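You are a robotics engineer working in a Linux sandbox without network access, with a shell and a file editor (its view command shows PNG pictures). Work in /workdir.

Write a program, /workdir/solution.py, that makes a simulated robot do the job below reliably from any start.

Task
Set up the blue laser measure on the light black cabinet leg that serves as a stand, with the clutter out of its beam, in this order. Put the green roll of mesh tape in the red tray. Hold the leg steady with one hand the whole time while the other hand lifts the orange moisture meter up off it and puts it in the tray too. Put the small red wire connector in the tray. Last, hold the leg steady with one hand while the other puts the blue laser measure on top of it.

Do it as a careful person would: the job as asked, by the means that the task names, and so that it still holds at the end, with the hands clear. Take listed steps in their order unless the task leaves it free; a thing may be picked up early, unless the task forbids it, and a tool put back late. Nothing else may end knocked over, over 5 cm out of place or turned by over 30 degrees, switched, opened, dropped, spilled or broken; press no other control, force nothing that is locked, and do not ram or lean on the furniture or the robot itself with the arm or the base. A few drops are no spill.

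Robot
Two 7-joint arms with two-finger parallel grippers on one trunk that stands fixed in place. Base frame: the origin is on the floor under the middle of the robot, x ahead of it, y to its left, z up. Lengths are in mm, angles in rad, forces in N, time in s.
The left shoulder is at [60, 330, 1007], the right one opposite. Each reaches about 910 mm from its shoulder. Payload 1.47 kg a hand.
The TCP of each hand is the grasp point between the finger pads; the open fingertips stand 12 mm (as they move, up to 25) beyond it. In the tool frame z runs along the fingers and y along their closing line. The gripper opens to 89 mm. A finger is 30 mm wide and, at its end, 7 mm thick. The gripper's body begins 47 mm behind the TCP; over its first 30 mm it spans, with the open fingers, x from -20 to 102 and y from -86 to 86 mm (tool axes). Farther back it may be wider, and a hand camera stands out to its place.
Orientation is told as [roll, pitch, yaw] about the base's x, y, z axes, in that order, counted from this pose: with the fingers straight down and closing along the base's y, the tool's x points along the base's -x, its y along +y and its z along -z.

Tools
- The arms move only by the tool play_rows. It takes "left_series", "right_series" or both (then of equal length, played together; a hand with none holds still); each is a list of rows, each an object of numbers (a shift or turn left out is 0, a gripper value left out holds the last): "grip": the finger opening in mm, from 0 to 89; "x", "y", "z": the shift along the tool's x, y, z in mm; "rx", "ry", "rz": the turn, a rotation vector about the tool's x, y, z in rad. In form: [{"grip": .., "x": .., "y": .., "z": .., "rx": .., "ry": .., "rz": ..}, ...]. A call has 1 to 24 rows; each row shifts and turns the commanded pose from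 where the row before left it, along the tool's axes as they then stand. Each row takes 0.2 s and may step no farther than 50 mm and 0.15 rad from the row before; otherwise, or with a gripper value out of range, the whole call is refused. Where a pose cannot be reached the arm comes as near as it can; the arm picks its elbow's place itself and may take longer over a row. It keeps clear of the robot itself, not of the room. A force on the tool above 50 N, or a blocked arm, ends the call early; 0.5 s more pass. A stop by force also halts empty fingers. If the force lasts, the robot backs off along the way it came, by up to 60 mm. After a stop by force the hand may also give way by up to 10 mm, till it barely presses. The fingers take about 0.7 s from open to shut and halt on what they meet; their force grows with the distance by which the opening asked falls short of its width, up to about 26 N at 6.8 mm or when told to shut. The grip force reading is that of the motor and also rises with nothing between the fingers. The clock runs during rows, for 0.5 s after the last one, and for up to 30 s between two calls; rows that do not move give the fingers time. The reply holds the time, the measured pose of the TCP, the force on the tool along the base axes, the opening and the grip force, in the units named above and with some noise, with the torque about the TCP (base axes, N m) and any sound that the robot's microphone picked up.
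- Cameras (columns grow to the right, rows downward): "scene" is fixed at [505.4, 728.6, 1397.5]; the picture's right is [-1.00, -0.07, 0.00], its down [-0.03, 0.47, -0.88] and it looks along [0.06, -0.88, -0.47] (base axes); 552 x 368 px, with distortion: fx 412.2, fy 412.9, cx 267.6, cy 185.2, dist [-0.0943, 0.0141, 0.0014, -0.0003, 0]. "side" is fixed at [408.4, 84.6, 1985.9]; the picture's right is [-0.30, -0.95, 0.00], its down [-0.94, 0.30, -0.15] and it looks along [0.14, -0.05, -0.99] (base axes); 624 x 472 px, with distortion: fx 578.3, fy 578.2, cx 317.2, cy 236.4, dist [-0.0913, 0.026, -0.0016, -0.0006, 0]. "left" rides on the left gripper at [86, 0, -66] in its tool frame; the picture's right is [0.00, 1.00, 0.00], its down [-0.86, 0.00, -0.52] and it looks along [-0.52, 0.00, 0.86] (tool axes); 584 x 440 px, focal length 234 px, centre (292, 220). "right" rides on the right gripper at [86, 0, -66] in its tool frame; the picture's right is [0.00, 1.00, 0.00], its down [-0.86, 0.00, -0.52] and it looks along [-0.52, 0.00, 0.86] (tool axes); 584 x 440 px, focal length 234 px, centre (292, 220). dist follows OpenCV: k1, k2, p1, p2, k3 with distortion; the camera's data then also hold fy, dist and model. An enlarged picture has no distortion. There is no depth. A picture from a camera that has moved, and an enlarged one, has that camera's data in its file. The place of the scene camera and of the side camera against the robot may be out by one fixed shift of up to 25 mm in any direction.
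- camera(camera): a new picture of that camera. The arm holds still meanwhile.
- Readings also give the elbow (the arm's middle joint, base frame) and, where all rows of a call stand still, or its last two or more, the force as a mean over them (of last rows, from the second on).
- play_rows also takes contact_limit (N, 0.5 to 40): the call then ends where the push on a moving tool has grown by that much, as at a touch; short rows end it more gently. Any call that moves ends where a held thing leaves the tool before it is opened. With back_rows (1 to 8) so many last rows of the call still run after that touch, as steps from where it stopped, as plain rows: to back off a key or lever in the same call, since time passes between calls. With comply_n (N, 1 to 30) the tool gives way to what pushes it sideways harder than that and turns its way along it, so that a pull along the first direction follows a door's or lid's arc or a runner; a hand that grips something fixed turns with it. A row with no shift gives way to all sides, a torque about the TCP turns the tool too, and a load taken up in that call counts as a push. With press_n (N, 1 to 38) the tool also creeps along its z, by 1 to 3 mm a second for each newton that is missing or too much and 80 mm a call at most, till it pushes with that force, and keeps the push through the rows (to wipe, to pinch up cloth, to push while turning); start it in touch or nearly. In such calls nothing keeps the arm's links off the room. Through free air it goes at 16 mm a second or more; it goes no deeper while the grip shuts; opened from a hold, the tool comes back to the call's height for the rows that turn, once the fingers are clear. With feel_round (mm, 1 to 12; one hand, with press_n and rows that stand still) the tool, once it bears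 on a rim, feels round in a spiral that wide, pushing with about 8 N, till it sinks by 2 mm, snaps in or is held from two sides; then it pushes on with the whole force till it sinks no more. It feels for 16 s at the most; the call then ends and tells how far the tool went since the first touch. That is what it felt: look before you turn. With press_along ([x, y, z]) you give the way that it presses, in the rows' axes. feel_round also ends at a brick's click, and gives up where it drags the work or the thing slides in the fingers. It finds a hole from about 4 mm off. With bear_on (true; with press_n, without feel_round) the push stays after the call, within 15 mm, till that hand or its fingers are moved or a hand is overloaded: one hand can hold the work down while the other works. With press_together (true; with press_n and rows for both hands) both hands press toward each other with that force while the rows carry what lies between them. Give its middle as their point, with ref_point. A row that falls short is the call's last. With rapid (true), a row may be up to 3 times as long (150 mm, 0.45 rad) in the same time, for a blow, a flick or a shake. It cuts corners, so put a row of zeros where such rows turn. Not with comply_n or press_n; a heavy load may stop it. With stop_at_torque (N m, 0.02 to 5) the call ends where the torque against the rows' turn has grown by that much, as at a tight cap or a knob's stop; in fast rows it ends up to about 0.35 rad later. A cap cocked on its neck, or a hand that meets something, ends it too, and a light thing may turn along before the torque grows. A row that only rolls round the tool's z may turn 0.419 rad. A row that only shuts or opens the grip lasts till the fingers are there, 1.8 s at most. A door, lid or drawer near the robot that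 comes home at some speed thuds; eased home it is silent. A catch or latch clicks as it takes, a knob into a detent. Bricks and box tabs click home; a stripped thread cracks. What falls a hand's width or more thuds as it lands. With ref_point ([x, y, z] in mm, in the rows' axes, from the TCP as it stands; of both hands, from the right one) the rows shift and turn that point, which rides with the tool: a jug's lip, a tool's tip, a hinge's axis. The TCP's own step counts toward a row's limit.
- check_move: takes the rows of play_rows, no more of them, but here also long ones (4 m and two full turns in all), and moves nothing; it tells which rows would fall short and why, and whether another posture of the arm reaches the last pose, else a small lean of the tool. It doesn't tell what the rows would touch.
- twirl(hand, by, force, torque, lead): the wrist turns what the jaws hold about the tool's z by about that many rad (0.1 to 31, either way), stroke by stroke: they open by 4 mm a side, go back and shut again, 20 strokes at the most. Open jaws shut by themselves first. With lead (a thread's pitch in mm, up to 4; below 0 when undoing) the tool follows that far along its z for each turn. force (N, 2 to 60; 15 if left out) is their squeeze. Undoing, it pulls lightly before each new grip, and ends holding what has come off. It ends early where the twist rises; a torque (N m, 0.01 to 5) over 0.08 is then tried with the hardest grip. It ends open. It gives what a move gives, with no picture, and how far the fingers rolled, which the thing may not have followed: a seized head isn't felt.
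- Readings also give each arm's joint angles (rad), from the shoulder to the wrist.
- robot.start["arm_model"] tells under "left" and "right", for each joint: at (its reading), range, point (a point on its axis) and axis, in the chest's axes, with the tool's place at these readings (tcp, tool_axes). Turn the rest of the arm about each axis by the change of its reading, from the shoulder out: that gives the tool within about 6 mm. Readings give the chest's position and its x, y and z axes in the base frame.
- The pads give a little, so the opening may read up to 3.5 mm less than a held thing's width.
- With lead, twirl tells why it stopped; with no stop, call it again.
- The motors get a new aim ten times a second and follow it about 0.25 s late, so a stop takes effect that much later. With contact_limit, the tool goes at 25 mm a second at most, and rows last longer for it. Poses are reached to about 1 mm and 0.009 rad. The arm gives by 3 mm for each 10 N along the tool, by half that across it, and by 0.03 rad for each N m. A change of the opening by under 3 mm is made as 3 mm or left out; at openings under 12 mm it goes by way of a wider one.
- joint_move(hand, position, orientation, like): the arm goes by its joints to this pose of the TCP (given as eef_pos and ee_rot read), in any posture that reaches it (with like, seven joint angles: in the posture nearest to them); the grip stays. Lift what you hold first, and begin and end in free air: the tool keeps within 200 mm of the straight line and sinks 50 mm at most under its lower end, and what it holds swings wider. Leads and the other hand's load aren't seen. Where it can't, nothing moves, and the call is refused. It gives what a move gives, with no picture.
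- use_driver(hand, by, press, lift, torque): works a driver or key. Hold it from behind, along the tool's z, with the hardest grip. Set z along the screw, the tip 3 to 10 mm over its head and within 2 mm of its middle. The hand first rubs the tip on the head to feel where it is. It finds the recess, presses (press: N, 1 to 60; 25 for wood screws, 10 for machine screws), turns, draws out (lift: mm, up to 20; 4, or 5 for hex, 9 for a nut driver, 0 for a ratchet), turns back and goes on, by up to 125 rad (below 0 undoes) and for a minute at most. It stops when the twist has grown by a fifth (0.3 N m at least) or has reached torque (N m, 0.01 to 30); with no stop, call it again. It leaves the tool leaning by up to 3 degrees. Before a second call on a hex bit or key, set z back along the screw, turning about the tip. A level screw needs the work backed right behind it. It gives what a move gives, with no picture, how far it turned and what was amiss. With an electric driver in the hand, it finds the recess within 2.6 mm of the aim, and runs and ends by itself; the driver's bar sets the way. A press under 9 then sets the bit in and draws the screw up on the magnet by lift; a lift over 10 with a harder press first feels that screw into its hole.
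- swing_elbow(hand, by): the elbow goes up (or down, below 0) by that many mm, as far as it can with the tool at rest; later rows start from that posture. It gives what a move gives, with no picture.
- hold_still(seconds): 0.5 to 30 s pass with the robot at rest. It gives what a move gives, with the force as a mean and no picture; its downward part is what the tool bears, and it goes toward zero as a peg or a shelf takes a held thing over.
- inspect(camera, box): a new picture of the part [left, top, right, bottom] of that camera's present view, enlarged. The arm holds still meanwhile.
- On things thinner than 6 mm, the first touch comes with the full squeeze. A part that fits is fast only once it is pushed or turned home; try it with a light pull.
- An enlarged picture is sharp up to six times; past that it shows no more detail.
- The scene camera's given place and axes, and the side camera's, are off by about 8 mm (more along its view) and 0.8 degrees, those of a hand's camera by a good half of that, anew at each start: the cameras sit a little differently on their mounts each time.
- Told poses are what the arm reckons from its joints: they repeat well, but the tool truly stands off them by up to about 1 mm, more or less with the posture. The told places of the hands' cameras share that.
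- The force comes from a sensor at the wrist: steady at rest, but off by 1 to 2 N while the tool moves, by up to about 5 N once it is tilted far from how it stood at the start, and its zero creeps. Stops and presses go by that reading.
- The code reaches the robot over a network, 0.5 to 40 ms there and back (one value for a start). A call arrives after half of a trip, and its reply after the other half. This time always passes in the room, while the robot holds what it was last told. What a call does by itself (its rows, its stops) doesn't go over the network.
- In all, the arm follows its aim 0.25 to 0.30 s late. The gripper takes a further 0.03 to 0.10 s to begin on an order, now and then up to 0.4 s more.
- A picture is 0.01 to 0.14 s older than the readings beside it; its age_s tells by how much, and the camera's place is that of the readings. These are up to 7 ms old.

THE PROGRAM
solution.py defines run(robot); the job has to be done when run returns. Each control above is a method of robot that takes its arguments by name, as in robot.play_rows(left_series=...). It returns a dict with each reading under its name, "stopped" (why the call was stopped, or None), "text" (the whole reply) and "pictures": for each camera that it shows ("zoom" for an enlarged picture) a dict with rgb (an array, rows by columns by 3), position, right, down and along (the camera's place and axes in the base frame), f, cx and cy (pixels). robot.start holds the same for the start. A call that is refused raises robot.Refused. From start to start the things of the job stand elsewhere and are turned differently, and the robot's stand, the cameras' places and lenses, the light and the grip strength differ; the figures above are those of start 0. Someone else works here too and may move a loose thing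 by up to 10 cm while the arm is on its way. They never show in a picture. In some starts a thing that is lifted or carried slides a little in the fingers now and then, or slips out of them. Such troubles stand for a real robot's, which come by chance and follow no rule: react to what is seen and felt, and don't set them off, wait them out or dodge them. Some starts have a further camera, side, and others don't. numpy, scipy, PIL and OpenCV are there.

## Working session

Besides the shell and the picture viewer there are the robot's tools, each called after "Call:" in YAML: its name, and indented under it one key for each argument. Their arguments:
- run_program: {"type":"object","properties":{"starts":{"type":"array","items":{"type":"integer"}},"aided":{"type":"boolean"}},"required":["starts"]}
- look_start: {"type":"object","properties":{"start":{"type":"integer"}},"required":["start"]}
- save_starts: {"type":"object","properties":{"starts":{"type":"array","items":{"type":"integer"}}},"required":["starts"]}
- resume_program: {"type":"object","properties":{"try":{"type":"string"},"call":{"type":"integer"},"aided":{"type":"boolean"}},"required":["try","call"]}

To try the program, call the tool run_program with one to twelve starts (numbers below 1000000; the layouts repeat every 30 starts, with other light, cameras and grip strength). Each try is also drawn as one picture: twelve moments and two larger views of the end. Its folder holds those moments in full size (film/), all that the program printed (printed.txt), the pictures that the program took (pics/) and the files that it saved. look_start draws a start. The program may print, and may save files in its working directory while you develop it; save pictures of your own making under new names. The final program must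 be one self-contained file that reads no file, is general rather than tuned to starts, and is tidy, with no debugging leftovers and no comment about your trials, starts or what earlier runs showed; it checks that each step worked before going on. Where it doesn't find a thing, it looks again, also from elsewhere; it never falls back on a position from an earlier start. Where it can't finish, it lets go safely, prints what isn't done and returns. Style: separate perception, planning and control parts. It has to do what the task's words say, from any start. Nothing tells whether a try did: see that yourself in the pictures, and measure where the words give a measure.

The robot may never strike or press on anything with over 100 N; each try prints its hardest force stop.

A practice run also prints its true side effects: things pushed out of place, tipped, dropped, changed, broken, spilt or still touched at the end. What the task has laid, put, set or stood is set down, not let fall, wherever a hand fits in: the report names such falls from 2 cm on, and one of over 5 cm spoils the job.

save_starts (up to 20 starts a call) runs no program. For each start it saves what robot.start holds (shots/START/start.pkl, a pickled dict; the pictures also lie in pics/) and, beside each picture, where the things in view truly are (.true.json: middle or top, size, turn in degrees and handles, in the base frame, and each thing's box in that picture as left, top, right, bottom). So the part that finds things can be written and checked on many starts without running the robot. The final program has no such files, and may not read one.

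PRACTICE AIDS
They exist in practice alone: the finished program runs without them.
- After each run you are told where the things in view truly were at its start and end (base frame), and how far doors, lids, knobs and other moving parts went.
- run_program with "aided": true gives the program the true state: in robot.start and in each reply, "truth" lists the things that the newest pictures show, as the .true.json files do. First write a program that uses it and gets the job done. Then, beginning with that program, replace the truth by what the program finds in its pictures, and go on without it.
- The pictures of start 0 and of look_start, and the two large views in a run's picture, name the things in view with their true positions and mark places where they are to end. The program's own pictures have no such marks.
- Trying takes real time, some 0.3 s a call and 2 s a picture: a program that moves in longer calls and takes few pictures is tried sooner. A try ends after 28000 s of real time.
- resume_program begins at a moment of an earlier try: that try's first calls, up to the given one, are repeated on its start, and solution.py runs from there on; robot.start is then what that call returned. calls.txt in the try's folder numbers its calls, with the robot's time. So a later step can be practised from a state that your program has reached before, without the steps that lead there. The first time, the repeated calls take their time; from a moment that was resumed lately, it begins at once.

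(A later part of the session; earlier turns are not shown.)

Call:
run_program:
  starts: [196,197,198,199,200,201,202,203,204]
  aided: false

```text
start 196: the program ran to its end; ended at 268 s after 149 calls; force stops 0; side effects: none; picture: runs/043_start196/film.png
truly, at the start (base frame, mm): mesh tape middle [600.0, -148.0, 915.0], turned 141.0 degrees; punch list tray top [427.0, -21.0, 894.0], turned -129.0 degrees; cabinet leg middle [657.0, 121.0, 940.0], turned -135.0 degrees; moisture meter middle [652.0, 116.0, 1004.0], turned -135.0 degrees; wire connector middle [579.0, 209.0, 903.0], turned 96.0 degrees; laser measure middle [933.0, 140.0, 905.0], turned 53.0 degrees; punch list tray middle [427.0, -21.0, 920.0], turned -129.0 degrees; moisture meter power switch middle [692.0, 156.0, 1025.0], turned to -0.0 degrees (shut 0.0, open 50.0)
truly, at the end (base frame, mm): mesh tape middle [401.0, -59.0, 919.0], turned 120.0 degrees; cabinet leg middle [657.0, 121.0, 940.0], turned -135.0 degrees; moisture meter middle [467.0, 41.0, 908.0], turned 149.0 degrees; wire connector middle [401.0, -57.0, 907.0], turned 93.0 degrees; laser measure middle [1019.0, 95.0, 905.0], turned 45.0 degrees
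truly, parts that move: moisture meter power switch turns from 0 (shut) to 50 (open) degrees: -0 at the start, -0 to -0 on the way, -0 at the end; laser measure power switch turns from 0 (shut) to 50 (open) degrees: 0 at the start, 0 to 0 on the way, -0 at the end; laser measure measure key slides from 0 (shut) to 4 (open) mm: -0 at the start, -0 to -0 on the way, -0 at the end; bar clamp screw handle turns from 0 (shut) to 2160 (open) degrees: 0 at the start, 0 to 0 on the way, 0 at the end
Trying again to put the mesh tape in the red tray: the mesh tape slipped out of the fingers
Trying again to put the laser measure on the cabinet leg: the laser measure is not where it was
Stopping: the hands can't get at the laser measure
Not done: put the laser measure on the cabinet leg

start 197: the program ran to its end; ended at 258 s after 175 calls; force stops 0; side effects: none; picture: runs/043_start197/film.png
truly, at the start (base frame, mm): mesh tape middle [727.0, -397.0, 915.0], turned 115.0 degrees; punch list tray top [432.0, -149.0, 894.0], turned -45.0 degrees; cabinet leg middle [609.0, 28.0, 940.0], turned -135.0 degrees; moisture meter middle [604.0, 22.0, 1004.0], turned -135.0 degrees; wire connector middle [491.0, -18.0, 903.0], turned 118.0 degrees; laser measure middle [803.0, 89.0, 905.0], turned 157.0 degrees; moisture meter power switch middle [644.0, 63.0, 1025.0], turned to -0.0 degrees (shut 0.0, open 50.0); punch list tray middle [432.0, -149.0, 920.0], turned -45.0 degrees
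truly, at the end (base frame, mm): mesh tape middle [401.0, -112.0, 919.0], turned -179.0 degrees; cabinet leg middle [608.0, 28.0, 940.0], turned -128.0 degrees; moisture meter middle [484.0, -204.0, 908.0], turned -143.0 degrees; wire connector middle [402.0, -110.0, 907.0], turned 115.0 degrees; laser measure middle [609.0, 26.0, 1005.0], turned -160.0 degrees
truly, parts that move: moisture meter power switch turns from 0 (shut) to 50 (open) degrees: -0 at the start, -0 to -0 on the way, -0 at the end; laser measure measure key slides from 0 (shut) to 4 (open) mm: -0 at the start, -0 to -0 on the way, -0 at the end; laser measure power switch turns from 0 (shut) to 50 (open) degrees: 0 at the start, 0 to 0 on the way, -0 at the end
Trying again to put the laser measure on the cabinet leg: the laser measure is not where it was
All four steps are done.

start 198: the program ran to its end; ended at 456 s after 228 calls; force stops 0; side effects: none; picture: runs/043_start198/film.png
truly, at the start (base frame, mm): mesh tape middle [720.0, 255.0, 915.0], turned 60.0 degrees; punch list tray top [421.0, 250.0, 894.0], turned 0.0 degrees; cabinet leg middle [424.0, 500.0, 940.0], turned -90.0 degrees; moisture meter middle [424.0, 493.0, 1004.0], turned -90.0 degrees; wire connector middle [444.0, 369.0, 903.0], turned 165.0 degrees; laser measure middle [582.0, 699.0, 905.0], turned 65.0 degrees; moisture meter power switch middle [424.0, 550.0, 1025.0], turned to -0.0 degrees (shut 0.0, open 50.0); punch list tray middle [421.0, 250.0, 920.0], turned 0.0 degrees
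truly, at the end (base frame, mm): mesh tape middle [467.0, 249.0, 919.0], turned 58.0 degrees; punch list tray top [421.0, 250.0, 894.0], turned 0.0 degrees; cabinet leg middle [424.0, 499.0, 940.0], turned -89.0 degrees; moisture meter middle [342.0, 252.0, 908.0], turned -81.0 degrees; wire connector middle [466.0, 249.0, 907.0], turned 180.0 degrees; laser measure middle [425.0, 500.0, 1005.0], turned 70.0 degrees; laser measure power switch middle [409.0, 454.0, 1027.0], turned to -0.0 degrees (shut 0.0, open 50.0); laser measure measure key middle [419.0, 484.0, 1024.0], slid to -0.0 (shut 0.0, open 4.0); moisture meter power switch middle [333.0, 309.0, 929.0], turned to -0.0 degrees (shut 0.0, open 50.0); punch list tray middle [421.0, 250.0, 920.0], turned 0.0 degrees
truly, parts that move: moisture meter power switch turns from 0 (shut) to 50 (open) degrees: -0 at the start, -0 to -0 on the way, -0 at the end; laser measure power switch turns from 0 (shut) to 50 (open) degrees: 0 at the start, 0 to 0 on the way, -0 at the end; laser measure measure key slides from 0 (shut) to 4 (open) mm: -0 at the start, -0 to -0 on the way, -0 at the end
All four steps are done.

start 199: the program ran to its end; ended at 283 s after 175 calls; force stops 0; side effects: none; picture: runs/043_start199/film.png
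truly, at the start (base frame, mm): mesh tape middle [648.0, -368.0, 915.0], turned 110.0 degrees; punch list tray top [506.0, -146.0, 894.0], turned -47.0 degrees; cabinet leg middle [621.0, 86.0, 940.0], turned -135.0 degrees; moisture meter middle [616.0, 81.0, 1004.0], turned -135.0 degrees; wire connector middle [711.0, 60.0, 903.0], turned -158.0 degrees; laser measure middle [820.0, 376.0, 905.0], turned 161.0 degrees; moisture meter power switch middle [656.0, 122.0, 1025.0], turned to -0.0 degrees (shut 0.0, open 50.0); punch list tray middle [506.0, -146.0, 920.0], turned -47.0 degrees
truly, at the end (base frame, mm): mesh tape middle [539.0, -176.0, 919.0], turned -179.0 degrees; cabinet leg middle [621.0, 85.0, 940.0], turned -136.0 degrees; moisture meter middle [452.0, -90.0, 908.0], turned -129.0 degrees; wire connector middle [542.0, -174.0, 907.0], turned -153.0 degrees; laser measure middle [621.0, 85.0, 1005.0], turned 70.0 degrees
truly, parts that move: moisture meter power switch turns from 0 (shut) to 50 (open) degrees: -0 at the start, -0 to -0 on the way, -0 at the end; laser measure measure key slides from 0 (shut) to 4 (open) mm: -0 at the start, -0 to -0 on the way, -0 at the end; laser measure power switch turns from 0 (shut) to 50 (open) degrees: 0 at the start, 0 to 0 on the way, -0 at the end
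Trying again to put the mesh tape in the red tray: the mesh tape is not where it was
All four steps are done.

start 200: the program ran to its end; ended at 342 s after 184 calls; force stops 0; side effects: none; picture: runs/043_start200/film.png
truly, at the start (base frame, mm): mesh tape middle [666.0, -484.0, 915.0], turned -179.0 degrees; punch list tray top [461.0, -236.0, 894.0], turned 124.0 degrees; cabinet leg middle [613.0, -47.0, 940.0], turned -135.0 degrees; moisture meter middle [608.0, -53.0, 1004.0], turned -135.0 degrees; wire connector middle [656.0, -167.0, 903.0], turned -37.0 degrees; laser measure middle [924.0, 193.0, 905.0], turned 77.0 degrees; moisture meter power switch middle [649.0, -12.0, 1025.0], turned to -0.0 degrees (shut 0.0, open 50.0); punch list tray middle [461.0, -236.0, 920.0], turned 124.0 degrees
truly, at the end (base frame, mm): mesh tape middle [440.0, -195.0, 919.0], turned -124.0 degrees; cabinet leg middle [613.0, -47.0, 940.0], turned -135.0 degrees; moisture meter middle [501.0, -296.0, 908.0], turned -146.0 degrees; wire connector middle [438.0, -196.0, 907.0], turned -56.0 degrees; laser measure middle [615.0, -48.0, 1005.0], turned 60.0 degrees; punch list tray middle [461.0, -236.0, 920.0], turned 124.0 degrees; moisture meter power switch middle [549.0, -265.0, 929.0], turned to -0.0 degrees (shut 0.0, open 50.0)
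truly, parts that move: moisture meter power switch turns from 0 (shut) to 50 (open) degrees: -0 at the start, -0 to -0 on the way, -0 at the end; laser measure power switch turns from 0 (shut) to 50 (open) degrees: 0 at the start, 0 to 0 on the way, -0 at the end; laser measure measure key slides from 0 (shut) to 4 (open) mm: -0 at the start, -0 to -0 on the way, -0 at the end
All four steps are done.

start 201: the program ran to its end; ended at 312 s after 206 calls; force stops 0; side effects: none; picture: runs/043_start201/film.png
truly, at the start (base frame, mm): mesh tape middle [621.0, -366.0, 915.0], turned 113.0 degrees; punch list tray top [428.0, -145.0, 894.0], turned -45.0 degrees; cabinet leg middle [605.0, 32.0, 940.0], turned -135.0 degrees; moisture meter middle [599.0, 27.0, 1004.0], turned -135.0 degrees; wire connector middle [544.0, -59.0, 903.0], turned 47.0 degrees; laser measure middle [625.0, 140.0, 905.0], turned 137.0 degrees; moisture meter power switch middle [640.0, 67.0, 1025.0], turned to -0.0 degrees (shut 0.0, open 50.0); punch list tray middle [428.0, -145.0, 920.0], turned -45.0 degrees
truly, at the end (base frame, mm): mesh tape middle [392.0, -117.0, 919.0], turned 144.0 degrees; cabinet leg middle [605.0, 30.0, 940.0], turned -131.0 degrees; moisture meter middle [477.0, -198.0, 908.0], turned -135.0 degrees; wire connector middle [392.0, -117.0, 907.0], turned 42.0 degrees; laser measure middle [604.0, 31.0, 1005.0], turned 21.0 degrees
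truly, parts that move: moisture meter power switch turns from 0 (shut) to 50 (open) degrees: -0 at the start, -0 to -0 on the way, -0 at the end; laser measure measure key slides from 0 (shut) to 4 (open) mm: -0 at the start, -0 to -0 on the way, -0 at the end; laser measure power switch turns from 0 (shut) to 50 (open) degrees: 0 at the start, 0 to 0 on the way, -0 at the end
Trying again to put the laser measure on the cabinet leg: the laser measure slipped out of the fingers
Trying again to put the laser measure on the cabinet leg: the left hand was stopped: it fell short
All four steps are done.

start 202: the program ran to its end; ended at 269 s after 161 calls; force stops 0; side effects: none; picture: runs/043_start202/film.png
truly, at the start (base frame, mm): mesh tape middle [741.0, -259.0, 915.0], turned -58.0 degrees; punch list tray top [525.0, -2.0, 894.0], turned 36.0 degrees; cabinet leg middle [740.0, 108.0, 940.0], turned -135.0 degrees; moisture meter middle [735.0, 103.0, 1004.0], turned -135.0 degrees; wire connector middle [852.0, 161.0, 903.0], turned -164.0 degrees; laser measure middle [794.0, 323.0, 905.0], turned -48.0 degrees; punch list tray middle [525.0, -2.0, 920.0], turned 36.0 degrees
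truly, at the end (base frame, mm): mesh tape middle [492.0, -32.0, 919.0], turned -26.0 degrees; punch list tray top [525.0, -2.0, 894.0], turned 36.0 degrees; cabinet leg middle [741.0, 110.0, 940.0], turned -150.0 degrees; moisture meter middle [585.0, 43.0, 908.0], turned 134.0 degrees; wire connector middle [487.0, -32.0, 907.0], turned 70.0 degrees; laser measure middle [742.0, 108.0, 1005.0], turned -10.0 degrees
truly, parts that move: moisture meter power switch turns from 0 (shut) to 50 (open) degrees: -0 at the start, -0 to -0 on the way, -0 at the end; laser measure measure key slides from 0 (shut) to 4 (open) mm: -0 at the start, -0 to -0 on the way, -0 at the end; laser measure power switch turns from 0 (shut) to 50 (open) degrees: 0 at the start, 0 to 0 on the way, -0 at the end
All four steps are done.

start 203: the program ran to its end; ended at 428 s after 222 calls; force stops 0; side effects: none; picture: runs/043_start203/film.png
truly, at the start (base frame, mm): mesh tape middle [740.0, -213.0, 915.0], turned -103.0 degrees; punch list tray top [551.0, 15.0, 894.0], turned -45.0 degrees; cabinet leg middle [728.0, 192.0, 940.0], turned -135.0 degrees; moisture meter middle [722.0, 186.0, 1004.0], turned -135.0 degrees; wire connector middle [658.0, 91.0, 903.0], turned 9.0 degrees; laser measure middle [795.0, 346.0, 905.0], turned 139.0 degrees
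truly, at the end (base frame, mm): mesh tape middle [586.0, -13.0, 919.0], turned -7.0 degrees; cabinet leg middle [729.0, 191.0, 940.0], turned -135.0 degrees; moisture meter middle [504.0, 61.0, 908.0], turned -134.0 degrees; wire connector middle [586.0, -13.0, 907.0], turned 4.0 degrees; laser measure middle [729.0, 190.0, 1005.0], turned -150.0 degrees
truly, parts that move: moisture meter power switch turns from 0 (shut) to 50 (open) degrees: -0 at the start, -0 to -0 on the way, -0 at the end; laser measure measure key slides from 0 (shut) to 4 (open) mm: -0 at the start, -0 to -0 on the way, -0 at the end; laser measure power switch turns from 0 (shut) to 50 (open) degrees: 0 at the start, 0 to 0 on the way, -0 at the end
Trying again to put the laser measure on the cabinet leg: the laser measure is not where it was
All four steps are done.

start 204: the program ran to its end; ended at 331 s after 184 calls; force stops 0; side effects: none; picture: runs/043_start204/film.png
truly, at the start (base frame, mm): mesh tape middle [722.0, -398.0, 915.0], turned 161.0 degrees; punch list tray top [438.0, -154.0, 894.0], turned 144.0 degrees; cabinet leg middle [675.0, -39.0, 940.0], turned -135.0 degrees; moisture meter middle [670.0, -44.0, 1004.0], turned -135.0 degrees; wire connector middle [742.0, 3.0, 903.0], turned -53.0 degrees; laser measure middle [904.0, 92.0, 905.0], turned 52.0 degrees; moisture meter power switch middle [711.0, -3.0, 1025.0], turned to -0.0 degrees (shut 0.0, open 50.0); punch list tray middle [438.0, -154.0, 920.0], turned 144.0 degrees
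truly, at the end (base frame, mm): mesh tape middle [405.0, -125.0, 919.0], turned -104.0 degrees; punch list tray top [438.0, -154.0, 894.0], turned 144.0 degrees; cabinet leg middle [676.0, -39.0, 940.0], turned -135.0 degrees; moisture meter middle [494.0, -196.0, 908.0], turned -126.0 degrees; wire connector middle [399.0, -127.0, 907.0], turned -76.0 degrees; laser measure middle [675.0, -39.0, 1005.0], turned 10.0 degrees
truly, parts that move: moisture meter power switch turns from 0 (shut) to 50 (open) degrees: -0 at the start, -0 to -0 on the way, -0 at the end; laser measure power switch turns from 0 (shut) to 50 (open) degrees: 0 at the start, 0 to 0 on the way, -0 at the end; laser measure measure key slides from 0 (shut) to 4 (open) mm: -0 at the start, -0 to -0 on the way, -0 at the end
All four steps are done.
```

View /workdir/runs/043_start196/film.png

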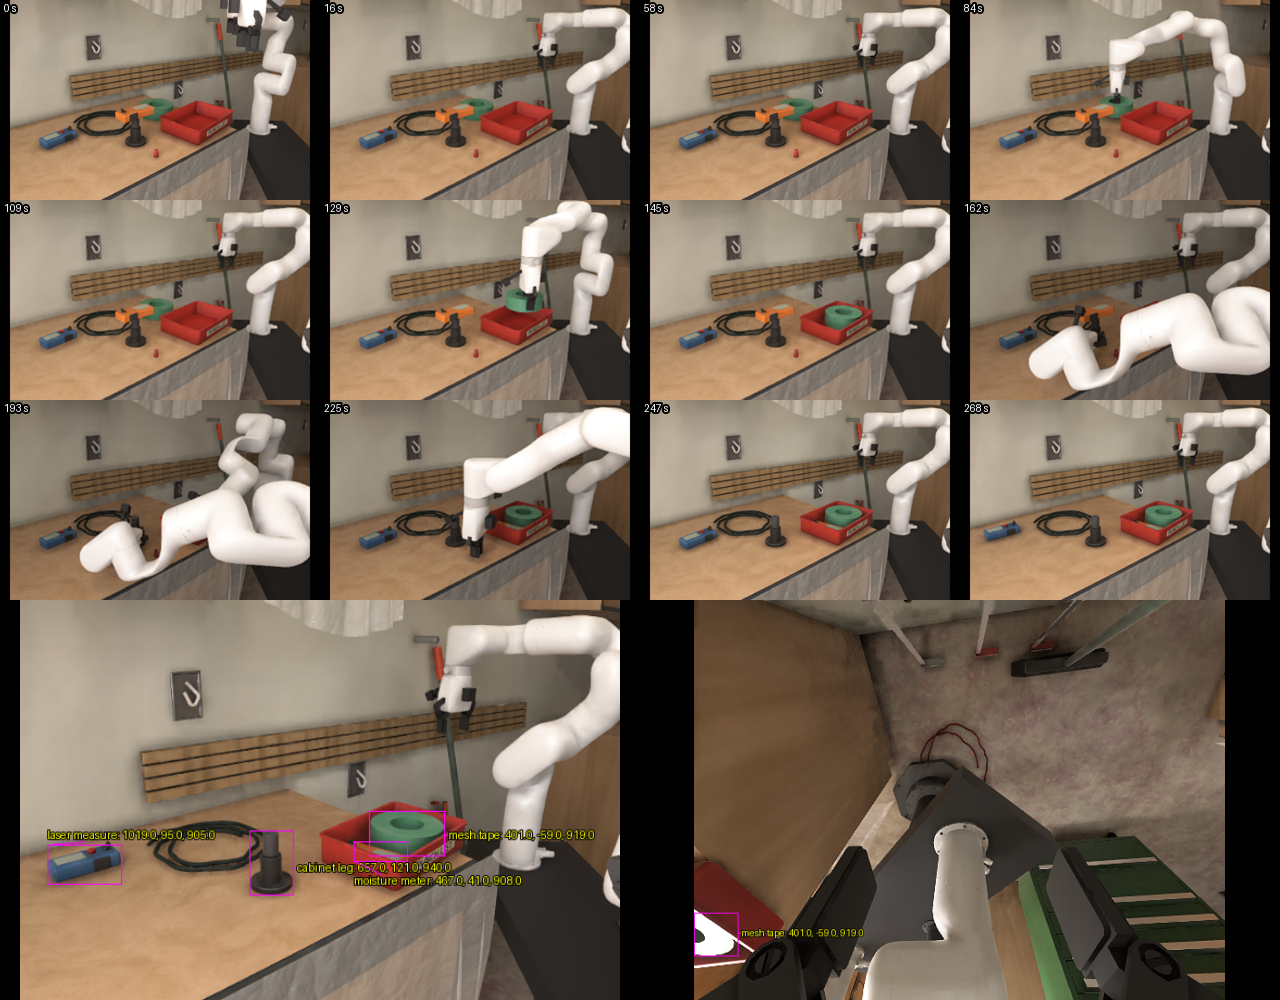

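```bash
cd /workdir && tail -45 runs/043_start196/calls.txt && ls runs/043_start196/pics/*.png | tail -22 | xargs -n1 basename | tr '\n' ' '; ls -la src; sed -n 2620,2857p solution.py
```

```text
105 208.2 s play_rows
106 208.2 s camera
107 211.4 s joint_move
108 212.3 s play_rows
109 212.3 s camera
110 212.3 s camera
111 214.5 s play_rows
112 217.2 s joint_move
113 217.2 s camera
114 220.4 s play_rows
115 220.4 s camera
116 222.8 s play_rows
117 222.8 s camera
118 225.4 s play_rows
119 226.5 s play_rows
120 226.6 s camera
121 228.5 s play_rows
122 228.5 s camera
123 230.9 s play_rows
124 230.9 s camera
125 233.5 s play_rows
126 233.5 s camera
127 236.7 s play_rows
128 238.6 s play_rows
129 240.2 s play_rows
130 242.5 s play_rows
131 242.5 s camera
132 243.9 s joint_move
133 245.9 s joint_move
134 247.3 s play_rows
135 247.3 s camera
136 247.3 s camera
137 254.5 s play_rows
138 257.2 s joint_move
139 257.2 s camera
140 259.3 s play_rows
141 259.3 s camera
142 260.5 s hold_still
143 260.5 s camera
144 261.7 s hold_still
145 264.2 s play_rows
146 266.9 s joint_move
147 268.2 s play_rows
148 268.2 s camera
149 268.3 s camera
106_right.png 108_right.png 110_right.png 118_right.png 125_left.png 128_scene.png 129_side.png 132_left.png 134_left.png 136_left.png 140_left.png 142_left.png 144_left.png 146_left.png 152_left.png 156_scene.png 157_side.png 160_left.png 162_left.png 165_left.png 170_scene.png 171_side.png total 160
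drwxr-xr-x  2 agent agent  4096 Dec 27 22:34 .
drwxr-xr-x 12 agent agent  4096 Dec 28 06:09 ..
-rw-r--r--  1 agent agent 14955 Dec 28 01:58 a_geometry.py
-rw-r--r--  1 agent agent 25287 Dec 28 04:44 b_perception.py
-rw-r--r--  1 agent agent  7141 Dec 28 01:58 c_arm.py
-rw-r--r--  1 agent agent 46769 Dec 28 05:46 d_plan.py
-rw-r--r--  1 agent agent  4042 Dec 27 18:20 dev_hooks.py
-rw-r--r--  1 agent agent  4924 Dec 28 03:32 e_control.py
-rw-r--r--  1 agent agent 37070 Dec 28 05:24 f_task.py
        if not lookout.spot(CONNECTOR, close):
            lookout.spot(CONNECTOR, shots)
        room.clutter = find_clutter(shots, room.poses.items(), room.bench)

    def look_for(self, thing, spots):
        """View these places one after another till a thing is found; tells whether it is."""
        room, lookout, hands = self.room, self.lookout, self.hands
        tall = thing is LEG or thing is LASER and abs(room.poses.get(thing, UPRIGHT)[2, 0]) > 0.7
        azimuths = []
        for spot in spots:
            for hand in sorted(hands.free(), key=lambda h: length(spot - room.arms[h].shoulder)):
                hands.park(*set(hands.free()) - {hand})
                azimuth = hands.view(hand, spot, azimuths[-1:], slant=1.0 * tall)
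                if azimuth is not None:
                    azimuths.append(azimuth)
                    if lookout.shows(thing, lookout.shoot(hand)):
                        return True
                    break
        return False

    def search(self, thing):
        """Find a thing with a hand's camera: where it should be, and then all over the bench."""
        room, lookout = self.room, self.lookout
        last = room.poses.get(thing)
        for views in (1, 3):
            if last is not None and self.look_for(thing, [last[:3, 3]] * views):
                return
            lookout.fallen.update({thing} - {TRAY, LEG})
        if lookout.spot(thing, lookout.shoot_fixed()):
            if self.look_for(thing, [room.poses[thing][:3, 3]] * 2):
                return
        if self.look_for(thing, carry(room.bench, corners((-380, -620, -150), (170, 400), (0,)))):
            return
        if thing is CONNECTOR and last is not None and lookout.over_tray(last, margin=40):
            # It fell at the tray and is nowhere outside it; red on red doesn't show.
            lookout.expect(thing, thing.standing(*room.poses[TRAY][:2, 3], TRAY_FLOOR))
        elif self.hands.hold:
            self.hands.release_hold()
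            self.search(thing)
        elif not lookout.spot(thing, lookout.shoot_fixed()):
            room.poses.pop(thing, None)
            raise Unfinished(f"the {thing.name} can't be found")

    def locate(self, *things):
        for thing in things:
            if thing in self.lookout.lost or thing not in self.room.poses:
                self.search(thing)

    def check_from_afar(self):
        """Take a close look at whatever the fixed cameras show in a new place."""
        poses, before = self.room.poses, dict(self.room.poses)
        self.lookout.observe(self.lookout.shoot_fixed())
        for thing, pose in before.items():
            if displacement(thing, pose, poses[thing]) > 10:
                self.look_for(thing, [poses[thing][:3, 3], pose[:3, 3]])

    def is_done(self, step):
        poses, thing = self.room.poses, step.thing
        if thing not in poses or step.goal not in poses or thing in self.lookout.lost:
            return False
        if step.goal is LEG:
            return self.lookout.is_on_leg(thing)
        pose = invert(poses[TRAY]) @ poses[thing]
        leaves_room = thing is not TAPE or abs(pose[0, 3]) > 34 or self.is_done(STEPS[1])
        return (from_box(carry(pose, thing.skin), *TRAY_INSIDE).max() < 8
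                and thing.foot(poses[thing]) < TRAY_FLOOR + 8 and leaves_room)

    def targets(self, step):
        """The function that gives the places for the step's thing."""
        hold = self.hands.hold
        if step.goal is TRAY:
            return functools.partial(tray_targets, ends=self.tape_ends)
        if hold is None:
            return leg_targets
        return lambda room, thing, lie: sparing(hold, thing, leg_targets(room, thing, lie))

    def plan_step(self, step, room):
        """The best plan for a step; for a device that can't go on the leg as it lies, a turn."""
        thing, hands = step.thing, self.hands
        attitude = resting_attitude(thing, room.poses[thing])
        if step.goal is LEG and attitude is not UPRIGHT:
            return plan_righting(room, thing, hands.free())
        room = room.steadied() if step.steadied else room
        targets = self.targets(step)(room, thing, attitude)
        planner = plan_steadied if step.steadied and not hands.hold else plan_alone
        middle = (room.poses[thing] + room.poses[step.goal])[:3, 3] / 2
        best = None
        for hand in sorted(hands.free(), key=lambda h: length(middle - room.arms[h].shoulder)):
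            best = cheapest([best, planner(Workspace(room, hand), thing, targets)])
            if best and best.cost < (4.2 if best.hold else 2.5):
                break
        return best

    def choose_tape_end(self):
        """Give the tape the end of the tray that suits it and the meter best."""
        room, costs = self.lookout.now().wary(), {}
        for end in (-1, 1):
            self.tape_ends = (end,)
            after = room.imagined({TAPE: room.poses[TRAY] @ shift(45 * end, 0, -1)})
            tape, meter = self.plan_step(STEPS[0], room), self.plan_step(STEPS[1], after)
            costs[end] = (min(tape.cost, 7) if tape else 8) + (meter.cost if meter else 20)
        self.tape_ends = (min(costs, key=costs.get),)

    @contextlib.contextmanager
    def trying(self, grasp):
        """Make a grasp less attractive if it goes wrong."""
        try:
            yield
        except Setback as setback:
            self.room.mishaps[grasp.hand, grasp.kind] += 0.3 if isinstance(setback, Moved) else 1
            raise

    def plan_detour(self, step, room):
        """The best way to bring the step's thing to a handier place first."""
        hands, thing = self.hands, step.thing
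        later = room.steadied() if step.steadied else room
        goals = self.targets(step)(later, thing, resting_attitude(thing, room.poses[thing]))
        stagings = [staging_targets(Workspace(later, hand), thing, goals) for hand in hands.free()
                    if hands.hold or not step.steadied or plan_holds(Workspace(later, other(hand)))]
        return plan_relocation(room, thing, hands.free(), stagings,
                               functools.partial(self.plan_step, step), step.fair)

    def is_worth_it(self, detour, plan):
        if plan is None:
            return detour.then is not None or not self.hands.hold
        return detour.cost < plan.cost + 2 and detour.then.cost < plan.cost - 0.8

    def relocate(self, detour, thing, planned):
        if hasattr(detour, "touch"):
            self.hands.drag(detour, thing, planned)
        else:
            with self.trying(detour.grasp):
                self.hands.pick(detour, thing, planned)
                self.hands.deliver(lambda *_: detour.targets)
        self.search(thing)

    def carry_out(self, plan, step, planned):
        lookout, hands, thing, hand = self.lookout, self.hands, step.thing, plan.grasp.hand
        if plan.hold:
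            with self.trying(plan.hold):
                hands.take_hold(plan.hold, planned)
        with self.trying(plan.grasp):
            hands.pick(plan, thing, planned)
            hands.deliver(self.targets(step))
        if not lookout.confirms(thing, lookout.shoot(hand)):
            lookout.lost.add(thing)
            lookout.fallen.add(thing)

    def attempt(self, step):
        """Do a step, or bring its thing to a better place for it."""
        hands, thing = self.hands, step.thing
        room, planned = self.lookout.now(), dict(self.room.poses)
        wary = room.wary()
        plan = self.plan_step(step, wary) or self.plan_step(step, room)
        if hasattr(plan, "targets"):
            return self.relocate(plan, thing, planned)
        if (plan is None or plan.cost > step.fair) and planned[thing][2, 3] < LEG_TOP:
            detour = self.plan_detour(step, wary)
            if plan is None and not (detour and detour.then):
                closer = self.plan_detour(step, room)
                detour = closer if closer and (closer.then or not detour) else detour
            if plan is None and not (detour and detour.then or hands.hold) and step.goal is LEG:
                put_back = plan_return(wary, LEG, self.leg_place, hands.free())
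                if put_back:
                    return self.relocate(put_back, LEG, planned)
            if detour and self.is_worth_it(detour, plan):
                return self.relocate(detour, thing, planned)
        if plan is not None:
            return self.carry_out(plan, step, planned)
        if hands.hold:
            return hands.release_hold()
        raise Unfinished(f"the hands can't get at the {thing.name}")

    def recover(self):
        """Set down what a hand holds, and take the working hands out from among the things."""
        hands = self.hands
        if self.lookout.load:
            thing = self.lookout.load.thing
            hands.put_aside()
            self.lookout.lost.add(thing)
        for hand in hands.free():
            space = hands.space(hand)
            if hands.trails[hand] or space.clearance(space.joints[None], space.gap) < 12:
                hands.back_out(hand)

    def accomplish(self, step):
        """Work at a step till it is seen to be done and the leg is let go again."""
        hands = self.hands
        for _ in range(self.ATTEMPTS + 1):
            try:
                self.recover()
                self.locate(step.goal, step.thing, *[LEG] * step.steadied)
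                hands.park(*hands.free())
                if self.is_done(step):
                    hands.release_hold()
                    self.locate(step.thing)
                if self.is_done(step):
                    return
                self.check_from_afar()
                self.locate(step.goal, step.thing, *[LEG] * step.steadied)
                hands.park(*hands.free())
                self.attempt(step)
            except Setback as setback:
                print(f"Trying again to {described(step)}: {setback}")
        raise Unfinished("it went wrong too often")

    def do(self):
        self.find_bearings()
        self.survey()
        self.locate(TRAY, TAPE, METER, LEG)
        self.leg_place = self.room.poses[LEG]
        self.hands.park(*HANDS)
        self.choose_tape_end()
        for step in STEPS:
            self.accomplish(step)

    def give_up(self):
        """Set down what is held, let go of the leg and draw the arms in."""
        hands = self.hands
        if self.room.bench is None:
            return
        for action in (self.recover, hands.release_hold, lambda: hands.park(*HANDS)):
            with contextlib.suppress(Setback, self.driver.robot.Refused):
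                action()


def run(robot):
    job = Job(robot)
    try:
        job.do()
    except Exception as reason:  # Whatever the reason, the hands have to let go safely.
        print("Stopping:", reason)
        job.give_up()
    undone = [step for step in STEPS if not job.is_done(step)]
    for step in undone:
        print("Not done:", described(step))
    if not undone:
        print("All four steps are done.")
```

```bash
cd /workdir && cat src/c_arm.py && cat rp.py && cat src/dev_hooks.py | head -60 && cat build.py
```

```text
# ======================================================================================
# Planning
# ======================================================================================

class Arm:
    """Kinematics of one arm; every method works on stacks of joint vectors."""

    LEAST_ELBOW_BEND = 0.66
    LONGEST_STRETCH = 648.0

    def __init__(self, model, chest):
        self.at = np.array(model["at"])
        self.low, self.high = np.array(model["range"]).T + [[0.12], [-0.12]]
        self.low[3] = self.LEAST_ELBOW_BEND
        self.points = carry(chest, np.array(model["point"]))
        self.axes = np.array(model["axis"]) @ chest[:3, :3].T
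        self.axes /= length(self.axes)[:, None]
        self.cross = np.cross(np.eye(3), self.axes[:, None])
        axes = Rotation.from_matrix(np.array(model["tool_axes"]).T).as_matrix()
        self.tool_at = chest @ pose_of(model["tcp"], axes)
        self.shoulder = self.points[1]
        self.limbs, self.carriers = self.model_limbs()

    def model_limbs(self):
        """Balls round the limbs at the model's readings, and the link that carries each.

        The upper arm bows toward the other arm, and the forearm's end away from it.
        """
        mirror = np.sign(self.axes[0, 2])
        upper, forearm = unit(self.points[2] - self.shoulder), self.axes[4]
        forearm = forearm * np.sign(forearm @ (self.points[4] - self.points[3]))
        limbs = [
            (1, self.shoulder, upper, 1, [(0, 105, 56), (70, 115, 50), (130, 105, 52),
                                          (140, 30, 52), (200, 0, 54)]),
            (2, self.points[2], upper, 3, [(-15, 10, 60)]),
            (2, self.points[3], upper, 3, [(0, 35, 54), (0, -45, 54)]),
            (3, self.points[4], forearm, 3, [(-310, -45, 48), (-295, 0, 52), (-250, 0, 50)]),
            (4, self.points[4], forearm, 5, [(-205, 0, 48), (-160, -25, 46), (-110, -62, 38),
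                                             (-55, -78, 36), (0, 22, 54), (0, -60, 52),
                                             (0, 0, 54)])]
        rows = [(*(origin + along * way + mirror * aside * self.axes[joint]), radius, link)
                for link, origin, way, joint, members in limbs for along, aside, radius in members]
        return np.array(rows)[:, :4], np.array(rows)[:, 4].astype(int)

    def links(self, joints):
        """How each link has moved from the model's readings: (n, 7, 4, 4)."""
        angles = (joints - self.at)[..., None, None]
        spins = (np.eye(3) + np.sin(angles) * self.cross
                 + (1 - np.cos(angles)) * (self.cross @ self.cross))
        moves = np.zeros(joints.shape + (4, 4))
        moves[..., :3, :3], moves[..., 3, 3] = spins, 1
        moves[..., :3, 3] = self.points - np.einsum("njab,jb->nja", spins, self.points)
        for joint in range(1, 7):
            moves[:, joint] = moves[:, joint - 1] @ moves[:, joint]
        return moves

    @staticmethod
    def moved(moves, points):
        """Each point taken along by its own link."""
        return np.einsum("njab,jb->nja", moves[..., :3, :3], points) + moves[..., :3, 3]

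    def tool(self, joints):
        tools = self.links(np.atleast_2d(joints))[:, 6] @ self.tool_at
        return tools if joints.ndim == 2 else tools[0]

    def solve(self, targets, joints, rounds=25):
        """Joint vectors near the given ones that reach the targets, and which of them do."""
        joints = np.array(joints, float)
        for remaining in range(rounds, -1, -1):
            moves = self.links(joints)
            tools = moves[:, 6] @ self.tool_at
            spin = Rotation.from_matrix(targets[:, :3, :3] @ tools[:, :3, :3].transpose(0, 2, 1))
            error = np.c_[(targets - tools)[:, :3, 3] / 400, spin.as_rotvec()]
            size = length(error)
            if not remaining or size.max() < 5e-4:
                break
            axes = np.einsum("njab,jb->nja", moves[..., :3, :3], self.axes)
            sweep = np.cross(axes, tools[:, None, :3, 3] - self.moved(moves, self.points)) / 400
            slopes = np.concatenate([sweep, axes], axis=2)
            normal = slopes.transpose(0, 2, 1) @ slopes + np.eye(6) * 4e-4
            error *= np.minimum(1, 0.5 / (size + 1e-9))[:, None]
            step = (slopes @ np.linalg.solve(normal, error[..., None]))[..., 0]
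            step /= np.maximum(1, np.abs(step).max(axis=1, keepdims=True) / 0.5)
            joints = np.clip(joints + step, np.minimum(self.low, joints),
                             np.maximum(self.high, joints))
        return joints, size < 2.5e-3

    def stretch(self, targets):
        """How far from the shoulder the forearm has to end for these tool poses."""
        wrists = targets[..., :3, 3] - 247 * targets[..., :3, 2] - self.shoulder
        along = np.sum(wrists * targets[..., :3, 2], axis=-1)
        across = np.sqrt(np.maximum(np.sum(wrists ** 2, axis=-1) - along ** 2, 0))
        return np.hypot(along, across - 76)

    def in_range(self, targets):
        return self.stretch(targets) < self.LONGEST_STRETCH

    def reach(self, targets, lean=0.0):
        """Joint vectors for the targets with the elbow up, or leaning to a side."""
        wrists = targets[:, :3, 3] - 230 * targets[:, :3, 2] - self.shoulder
        stretch = np.clip((length(wrists) - 250) / 450, 0, 1)
        joints = np.zeros((len(targets), 7))
        joints[:, 0] = heading(wrists) * np.sign(self.axes[0, 2]) - lean * (1 - stretch)
        joints[:, 1], joints[:, 2] = -0.3 + 1.4 * stretch, lean
        joints[:, 3], joints[:, 5] = 2.3 - 1.4 * stretch, 1.1
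        rest = self.tool(joints)
        facing = np.einsum("nab,na->nb", rest[:, :3, :3], targets[:, :3, 0])
        roll = heading(facing) * np.sign(self.axes[6] @ self.tool_at[:3, 2])
        joints[:, 6] = np.clip(roll, self.low[6], self.high[6])
        return self.solve(targets, joints)

    def follow(self, joints, poses):
        """The joints along a row of tool poses, or None where the arm can't follow."""
        path = []
        for pose in poses:
            step, reached = self.solve(pose[None], joints[None], rounds=8)
            if not reached[0] or np.abs(step[0] - joints).max() > 0.7:
                return None
            joints = step[0]
            path.append(joints)

    def balls(self, joints):
        """Balls round the upper arm, the forearm and the wrist: (n, count, 4)."""
        moves = self.links(joints)[:, self.carriers]
        middles = self.moved(moves, self.limbs[:, :3])
        return np.concatenate([middles, np.tile(self.limbs[:, 3:], (len(joints), 1, 1))], axis=2)

    def column(self):
        return balls(self.shoulder + corners((0,), (0,), (-240, -160, -80, 0)), 72)

    def strain(self, joints):
        """A cost for postures near joint limits, a stretched elbow or a straight wrist."""
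        room = np.minimum(joints - self.low, self.high - joints)
        return (np.sum(np.maximum(0, 1 - room / 0.35) ** 2, axis=1)
                + 0.05 * np.sum(joints[:, (2, 4, 6)] ** 2, axis=1)
                + 0.3 * np.maximum(0, 1 - np.abs(joints[:, 5]) / 0.4))
"""offline helpers: load the room of a run's plan"""
import os, sys, pickle, time
os.environ['OMP_NUM_THREADS']='1'
import subprocess; subprocess.run([sys.executable,'/workdir/build.py','lib'])
from lib import *
import lib
THINGS={t.name:t for t in TRUE}
def load_room(run,name):
    s=pickle.load(open(f'runs/{run}/robot.pkl','rb')); chest=pose_of(s['chest position'],np.array(s['chest axes']).T)
    room=Room({h:Arm(s['arm_model'][h],chest) for h in HANDS})
    d=pickle.load(open(f'runs/{run}/{name}.pkl','rb')); d=d.get('room',d)
    room.bench=d['bench']; room.poses={THINGS[k]:v for k,v in d['poses'].items()}; room.stances=d['stances']
    room.clutter=None if d['clutter'] is None else cKDTree(d['clutter'])
    return room
def load_shot(run,n):
    d=pickle.load(open(f'runs/{run}/s{n:03d}.pkl','rb'))
    s=Shot(d['camera'],d['picture'],d['mounts'],d['gap'],d['bodies'],{THINGS[k]:v for k,v in d['things'].items()})
    s.truth={THINGS[k]:v for k,v in d['truth'].items()}; s.number=n
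    return s


import pickle, time, re
np.set_printoptions(precision=1, suppress=True, linewidth=220)
DEV = SimpleNamespace(n=0, shots=0, file=None, truth={}, t0=time.time(), clock=0, robot=None)
TRUE = {TRAY: 'punch list tray', TAPE: 'mesh tape', METER: 'moisture meter', LASER: 'laser measure', CONNECTOR: 'wire connector', LEG: 'cabinet leg'}
def note(*a):
    if DEV.file:
        print('%5.1f|%4.0f' % (DEV.clock, time.process_time()), *[('%.2f' % x if isinstance(x, (float, np.floating)) else x) for x in a], file=DEV.file, flush=True)
def start_trace(robot):
    DEV.file = open('trace.txt', 'w')
    pickle.dump({k: robot.start[k] for k in ('arm_model', 'chest position', 'chest axes')}, open('robot.pkl', 'wb'))
    def picture(self, camera):
        reply = self.robot.camera(camera=camera); DEV.raw = reply.get('truth')
        return reply['pictures'][camera]
    Driver.picture = picture; DEV.raw = robot.start.get('truth')
def true_pose(thing):
    raw = DEV.raw
    if isinstance(raw, dict): raw = raw.get('things')
    for t in raw or ():
        if t['name'] == TRUE[thing] and 'centre' in t:
            return shift(*t['centre']) @ turn(z=np.radians(t['yaw'])) @ shift(-7.5 if thing is METER else 0)
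def trace_call(driver, control, arguments, reply):
    DEV.n += 1; DEV.clock = reply['clock']
    h = arguments.get('hand') or ('left' if 'left_series' in arguments else 'right')
    rows = arguments.get(h + '_series', [])
    extra = [l for l in reply['text'].split('\n') if l.strip() and not l.startswith(('left_', 'right_', 'chest', 'clock')) and 'joints allow a turn' not in l and not l.startswith('stopped')]
    dq = ' dq %.2f' % np.abs(driver.joints(h) - arguments['like']).max() if 'like' in arguments else ''
    note('  >', h[0], control[:5], len(rows), driver.tool(h)[:3, 3], 'F', np.array(reply[h + '_wrist_force']), 'g', driver.gap(h), dq, (reply['stopped'] or '')[:110], ' '.join(extra)[:260])
def dump_room(room):
    return dict(bench=room.bench, poses={k.name: v for k, v in room.poses.items()}, stances=dict(room.stances), clutter=None if room.clutter is None else room.clutter.data)
def keep_shot(job, shot, picture):
    DEV.shots += 1; shot.number = DEV.shots; DEV.room = job.room
    shot.truth = {k: true_pose(k) for k in TRUE}
    pickle.dump(dict(camera=shot.camera, picture=picture, mounts=dict(job.mounts), gap=shot.gap, bodies=shot.bodies, things={k.name: v for k, v in shot.things.items()}, truth={k.name: v for k, v in shot.truth.items()}, load=job.load and job.load.thing.name, room=dump_room(job.room)), open('s%03d.pkl' % DEV.shots, 'wb'))
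def off_truth(shot, thing, pose):
    t = shot.truth[thing]
    return '' if t is None else 'err %s' % (pose - t)[:3, 3]
def note_sight(job, what, thing, shots, found):
    old = job.room.poses.get(thing)
    note('     ', what, thing.name.split()[-1], ','.join(s.camera[0] + str(s.number) for s in shots), *(('none',) if found is None else (found.pose[:3, 3], '%.0f' % np.degrees(heading(found.pose[:, 0])), 'up %.0f' % found.pose[2, 2], 'sup', found.support, 'view', found.in_view, 'moved', '-' if old is None else apart(old, found.pose)[0], off_truth(shots[-1], thing, found.pose))))
def note_clutter(room):
    if room.clutter is not None:
        p = carry(invert(room.bench), np.c_[room.clutter.data, np.zeros(room.clutter.n)])
        note('clutter', len(p), p.min(0)[:2], p.max(0)[:2])
def note_plan(p):
    DEV.plans = getattr(DEV, 'plans', 0) + 1
    pickle.dump(dump_room(DEV.room), open('p%02d.pkl' % DEV.plans, 'wb'))
    if not p: return note('PLAN', DEV.plans, 'none')
    if hasattr(p, 'touch'): return note('PLAN', DEV.plans, 'drag', p.touch.hand, p.slide[:2, 3], p.cost)
    g = p.grasp; d = p.delivery
    note('PLAN', DEV.plans, '%s %.1f(g%.1f t%.0f x%.0f o%d|d%.1f sh%d cl%.0f)' % (g.hand[0], p.cost, g.cost, np.degrees(np.arccos(-g.tool[2, 2])), length(g.held[:3, 3]), g.opening - g.width, d.cost, d.short, d.carry.clearance), p.hold and 'hold %.1f spare %.0f slope %.0f' % (p.hold.cost, p.spare, np.degrees(np.arcsin(-p.hold.tool[2, 2]))))
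import sys,glob
dev='final' not in sys.argv
src=''.join(open(f).read() for f in sorted(glob.glob('/workdir/src/[a-h]_*.py')))
if dev:
    src+=open('/workdir/src/dev_hooks.py').read()
    for a in sys.argv[1:]:
        if a.endswith('.py'): src+='\n\n'+open(a).read()
else: src=''.join(l for l in src.splitlines(True) if '#DEV' not in l)
open('/workdir/'+('lib.py' if 'lib' in sys.argv else 'solution.py'),'w').write(src)
compile(src,'solution','exec')
```

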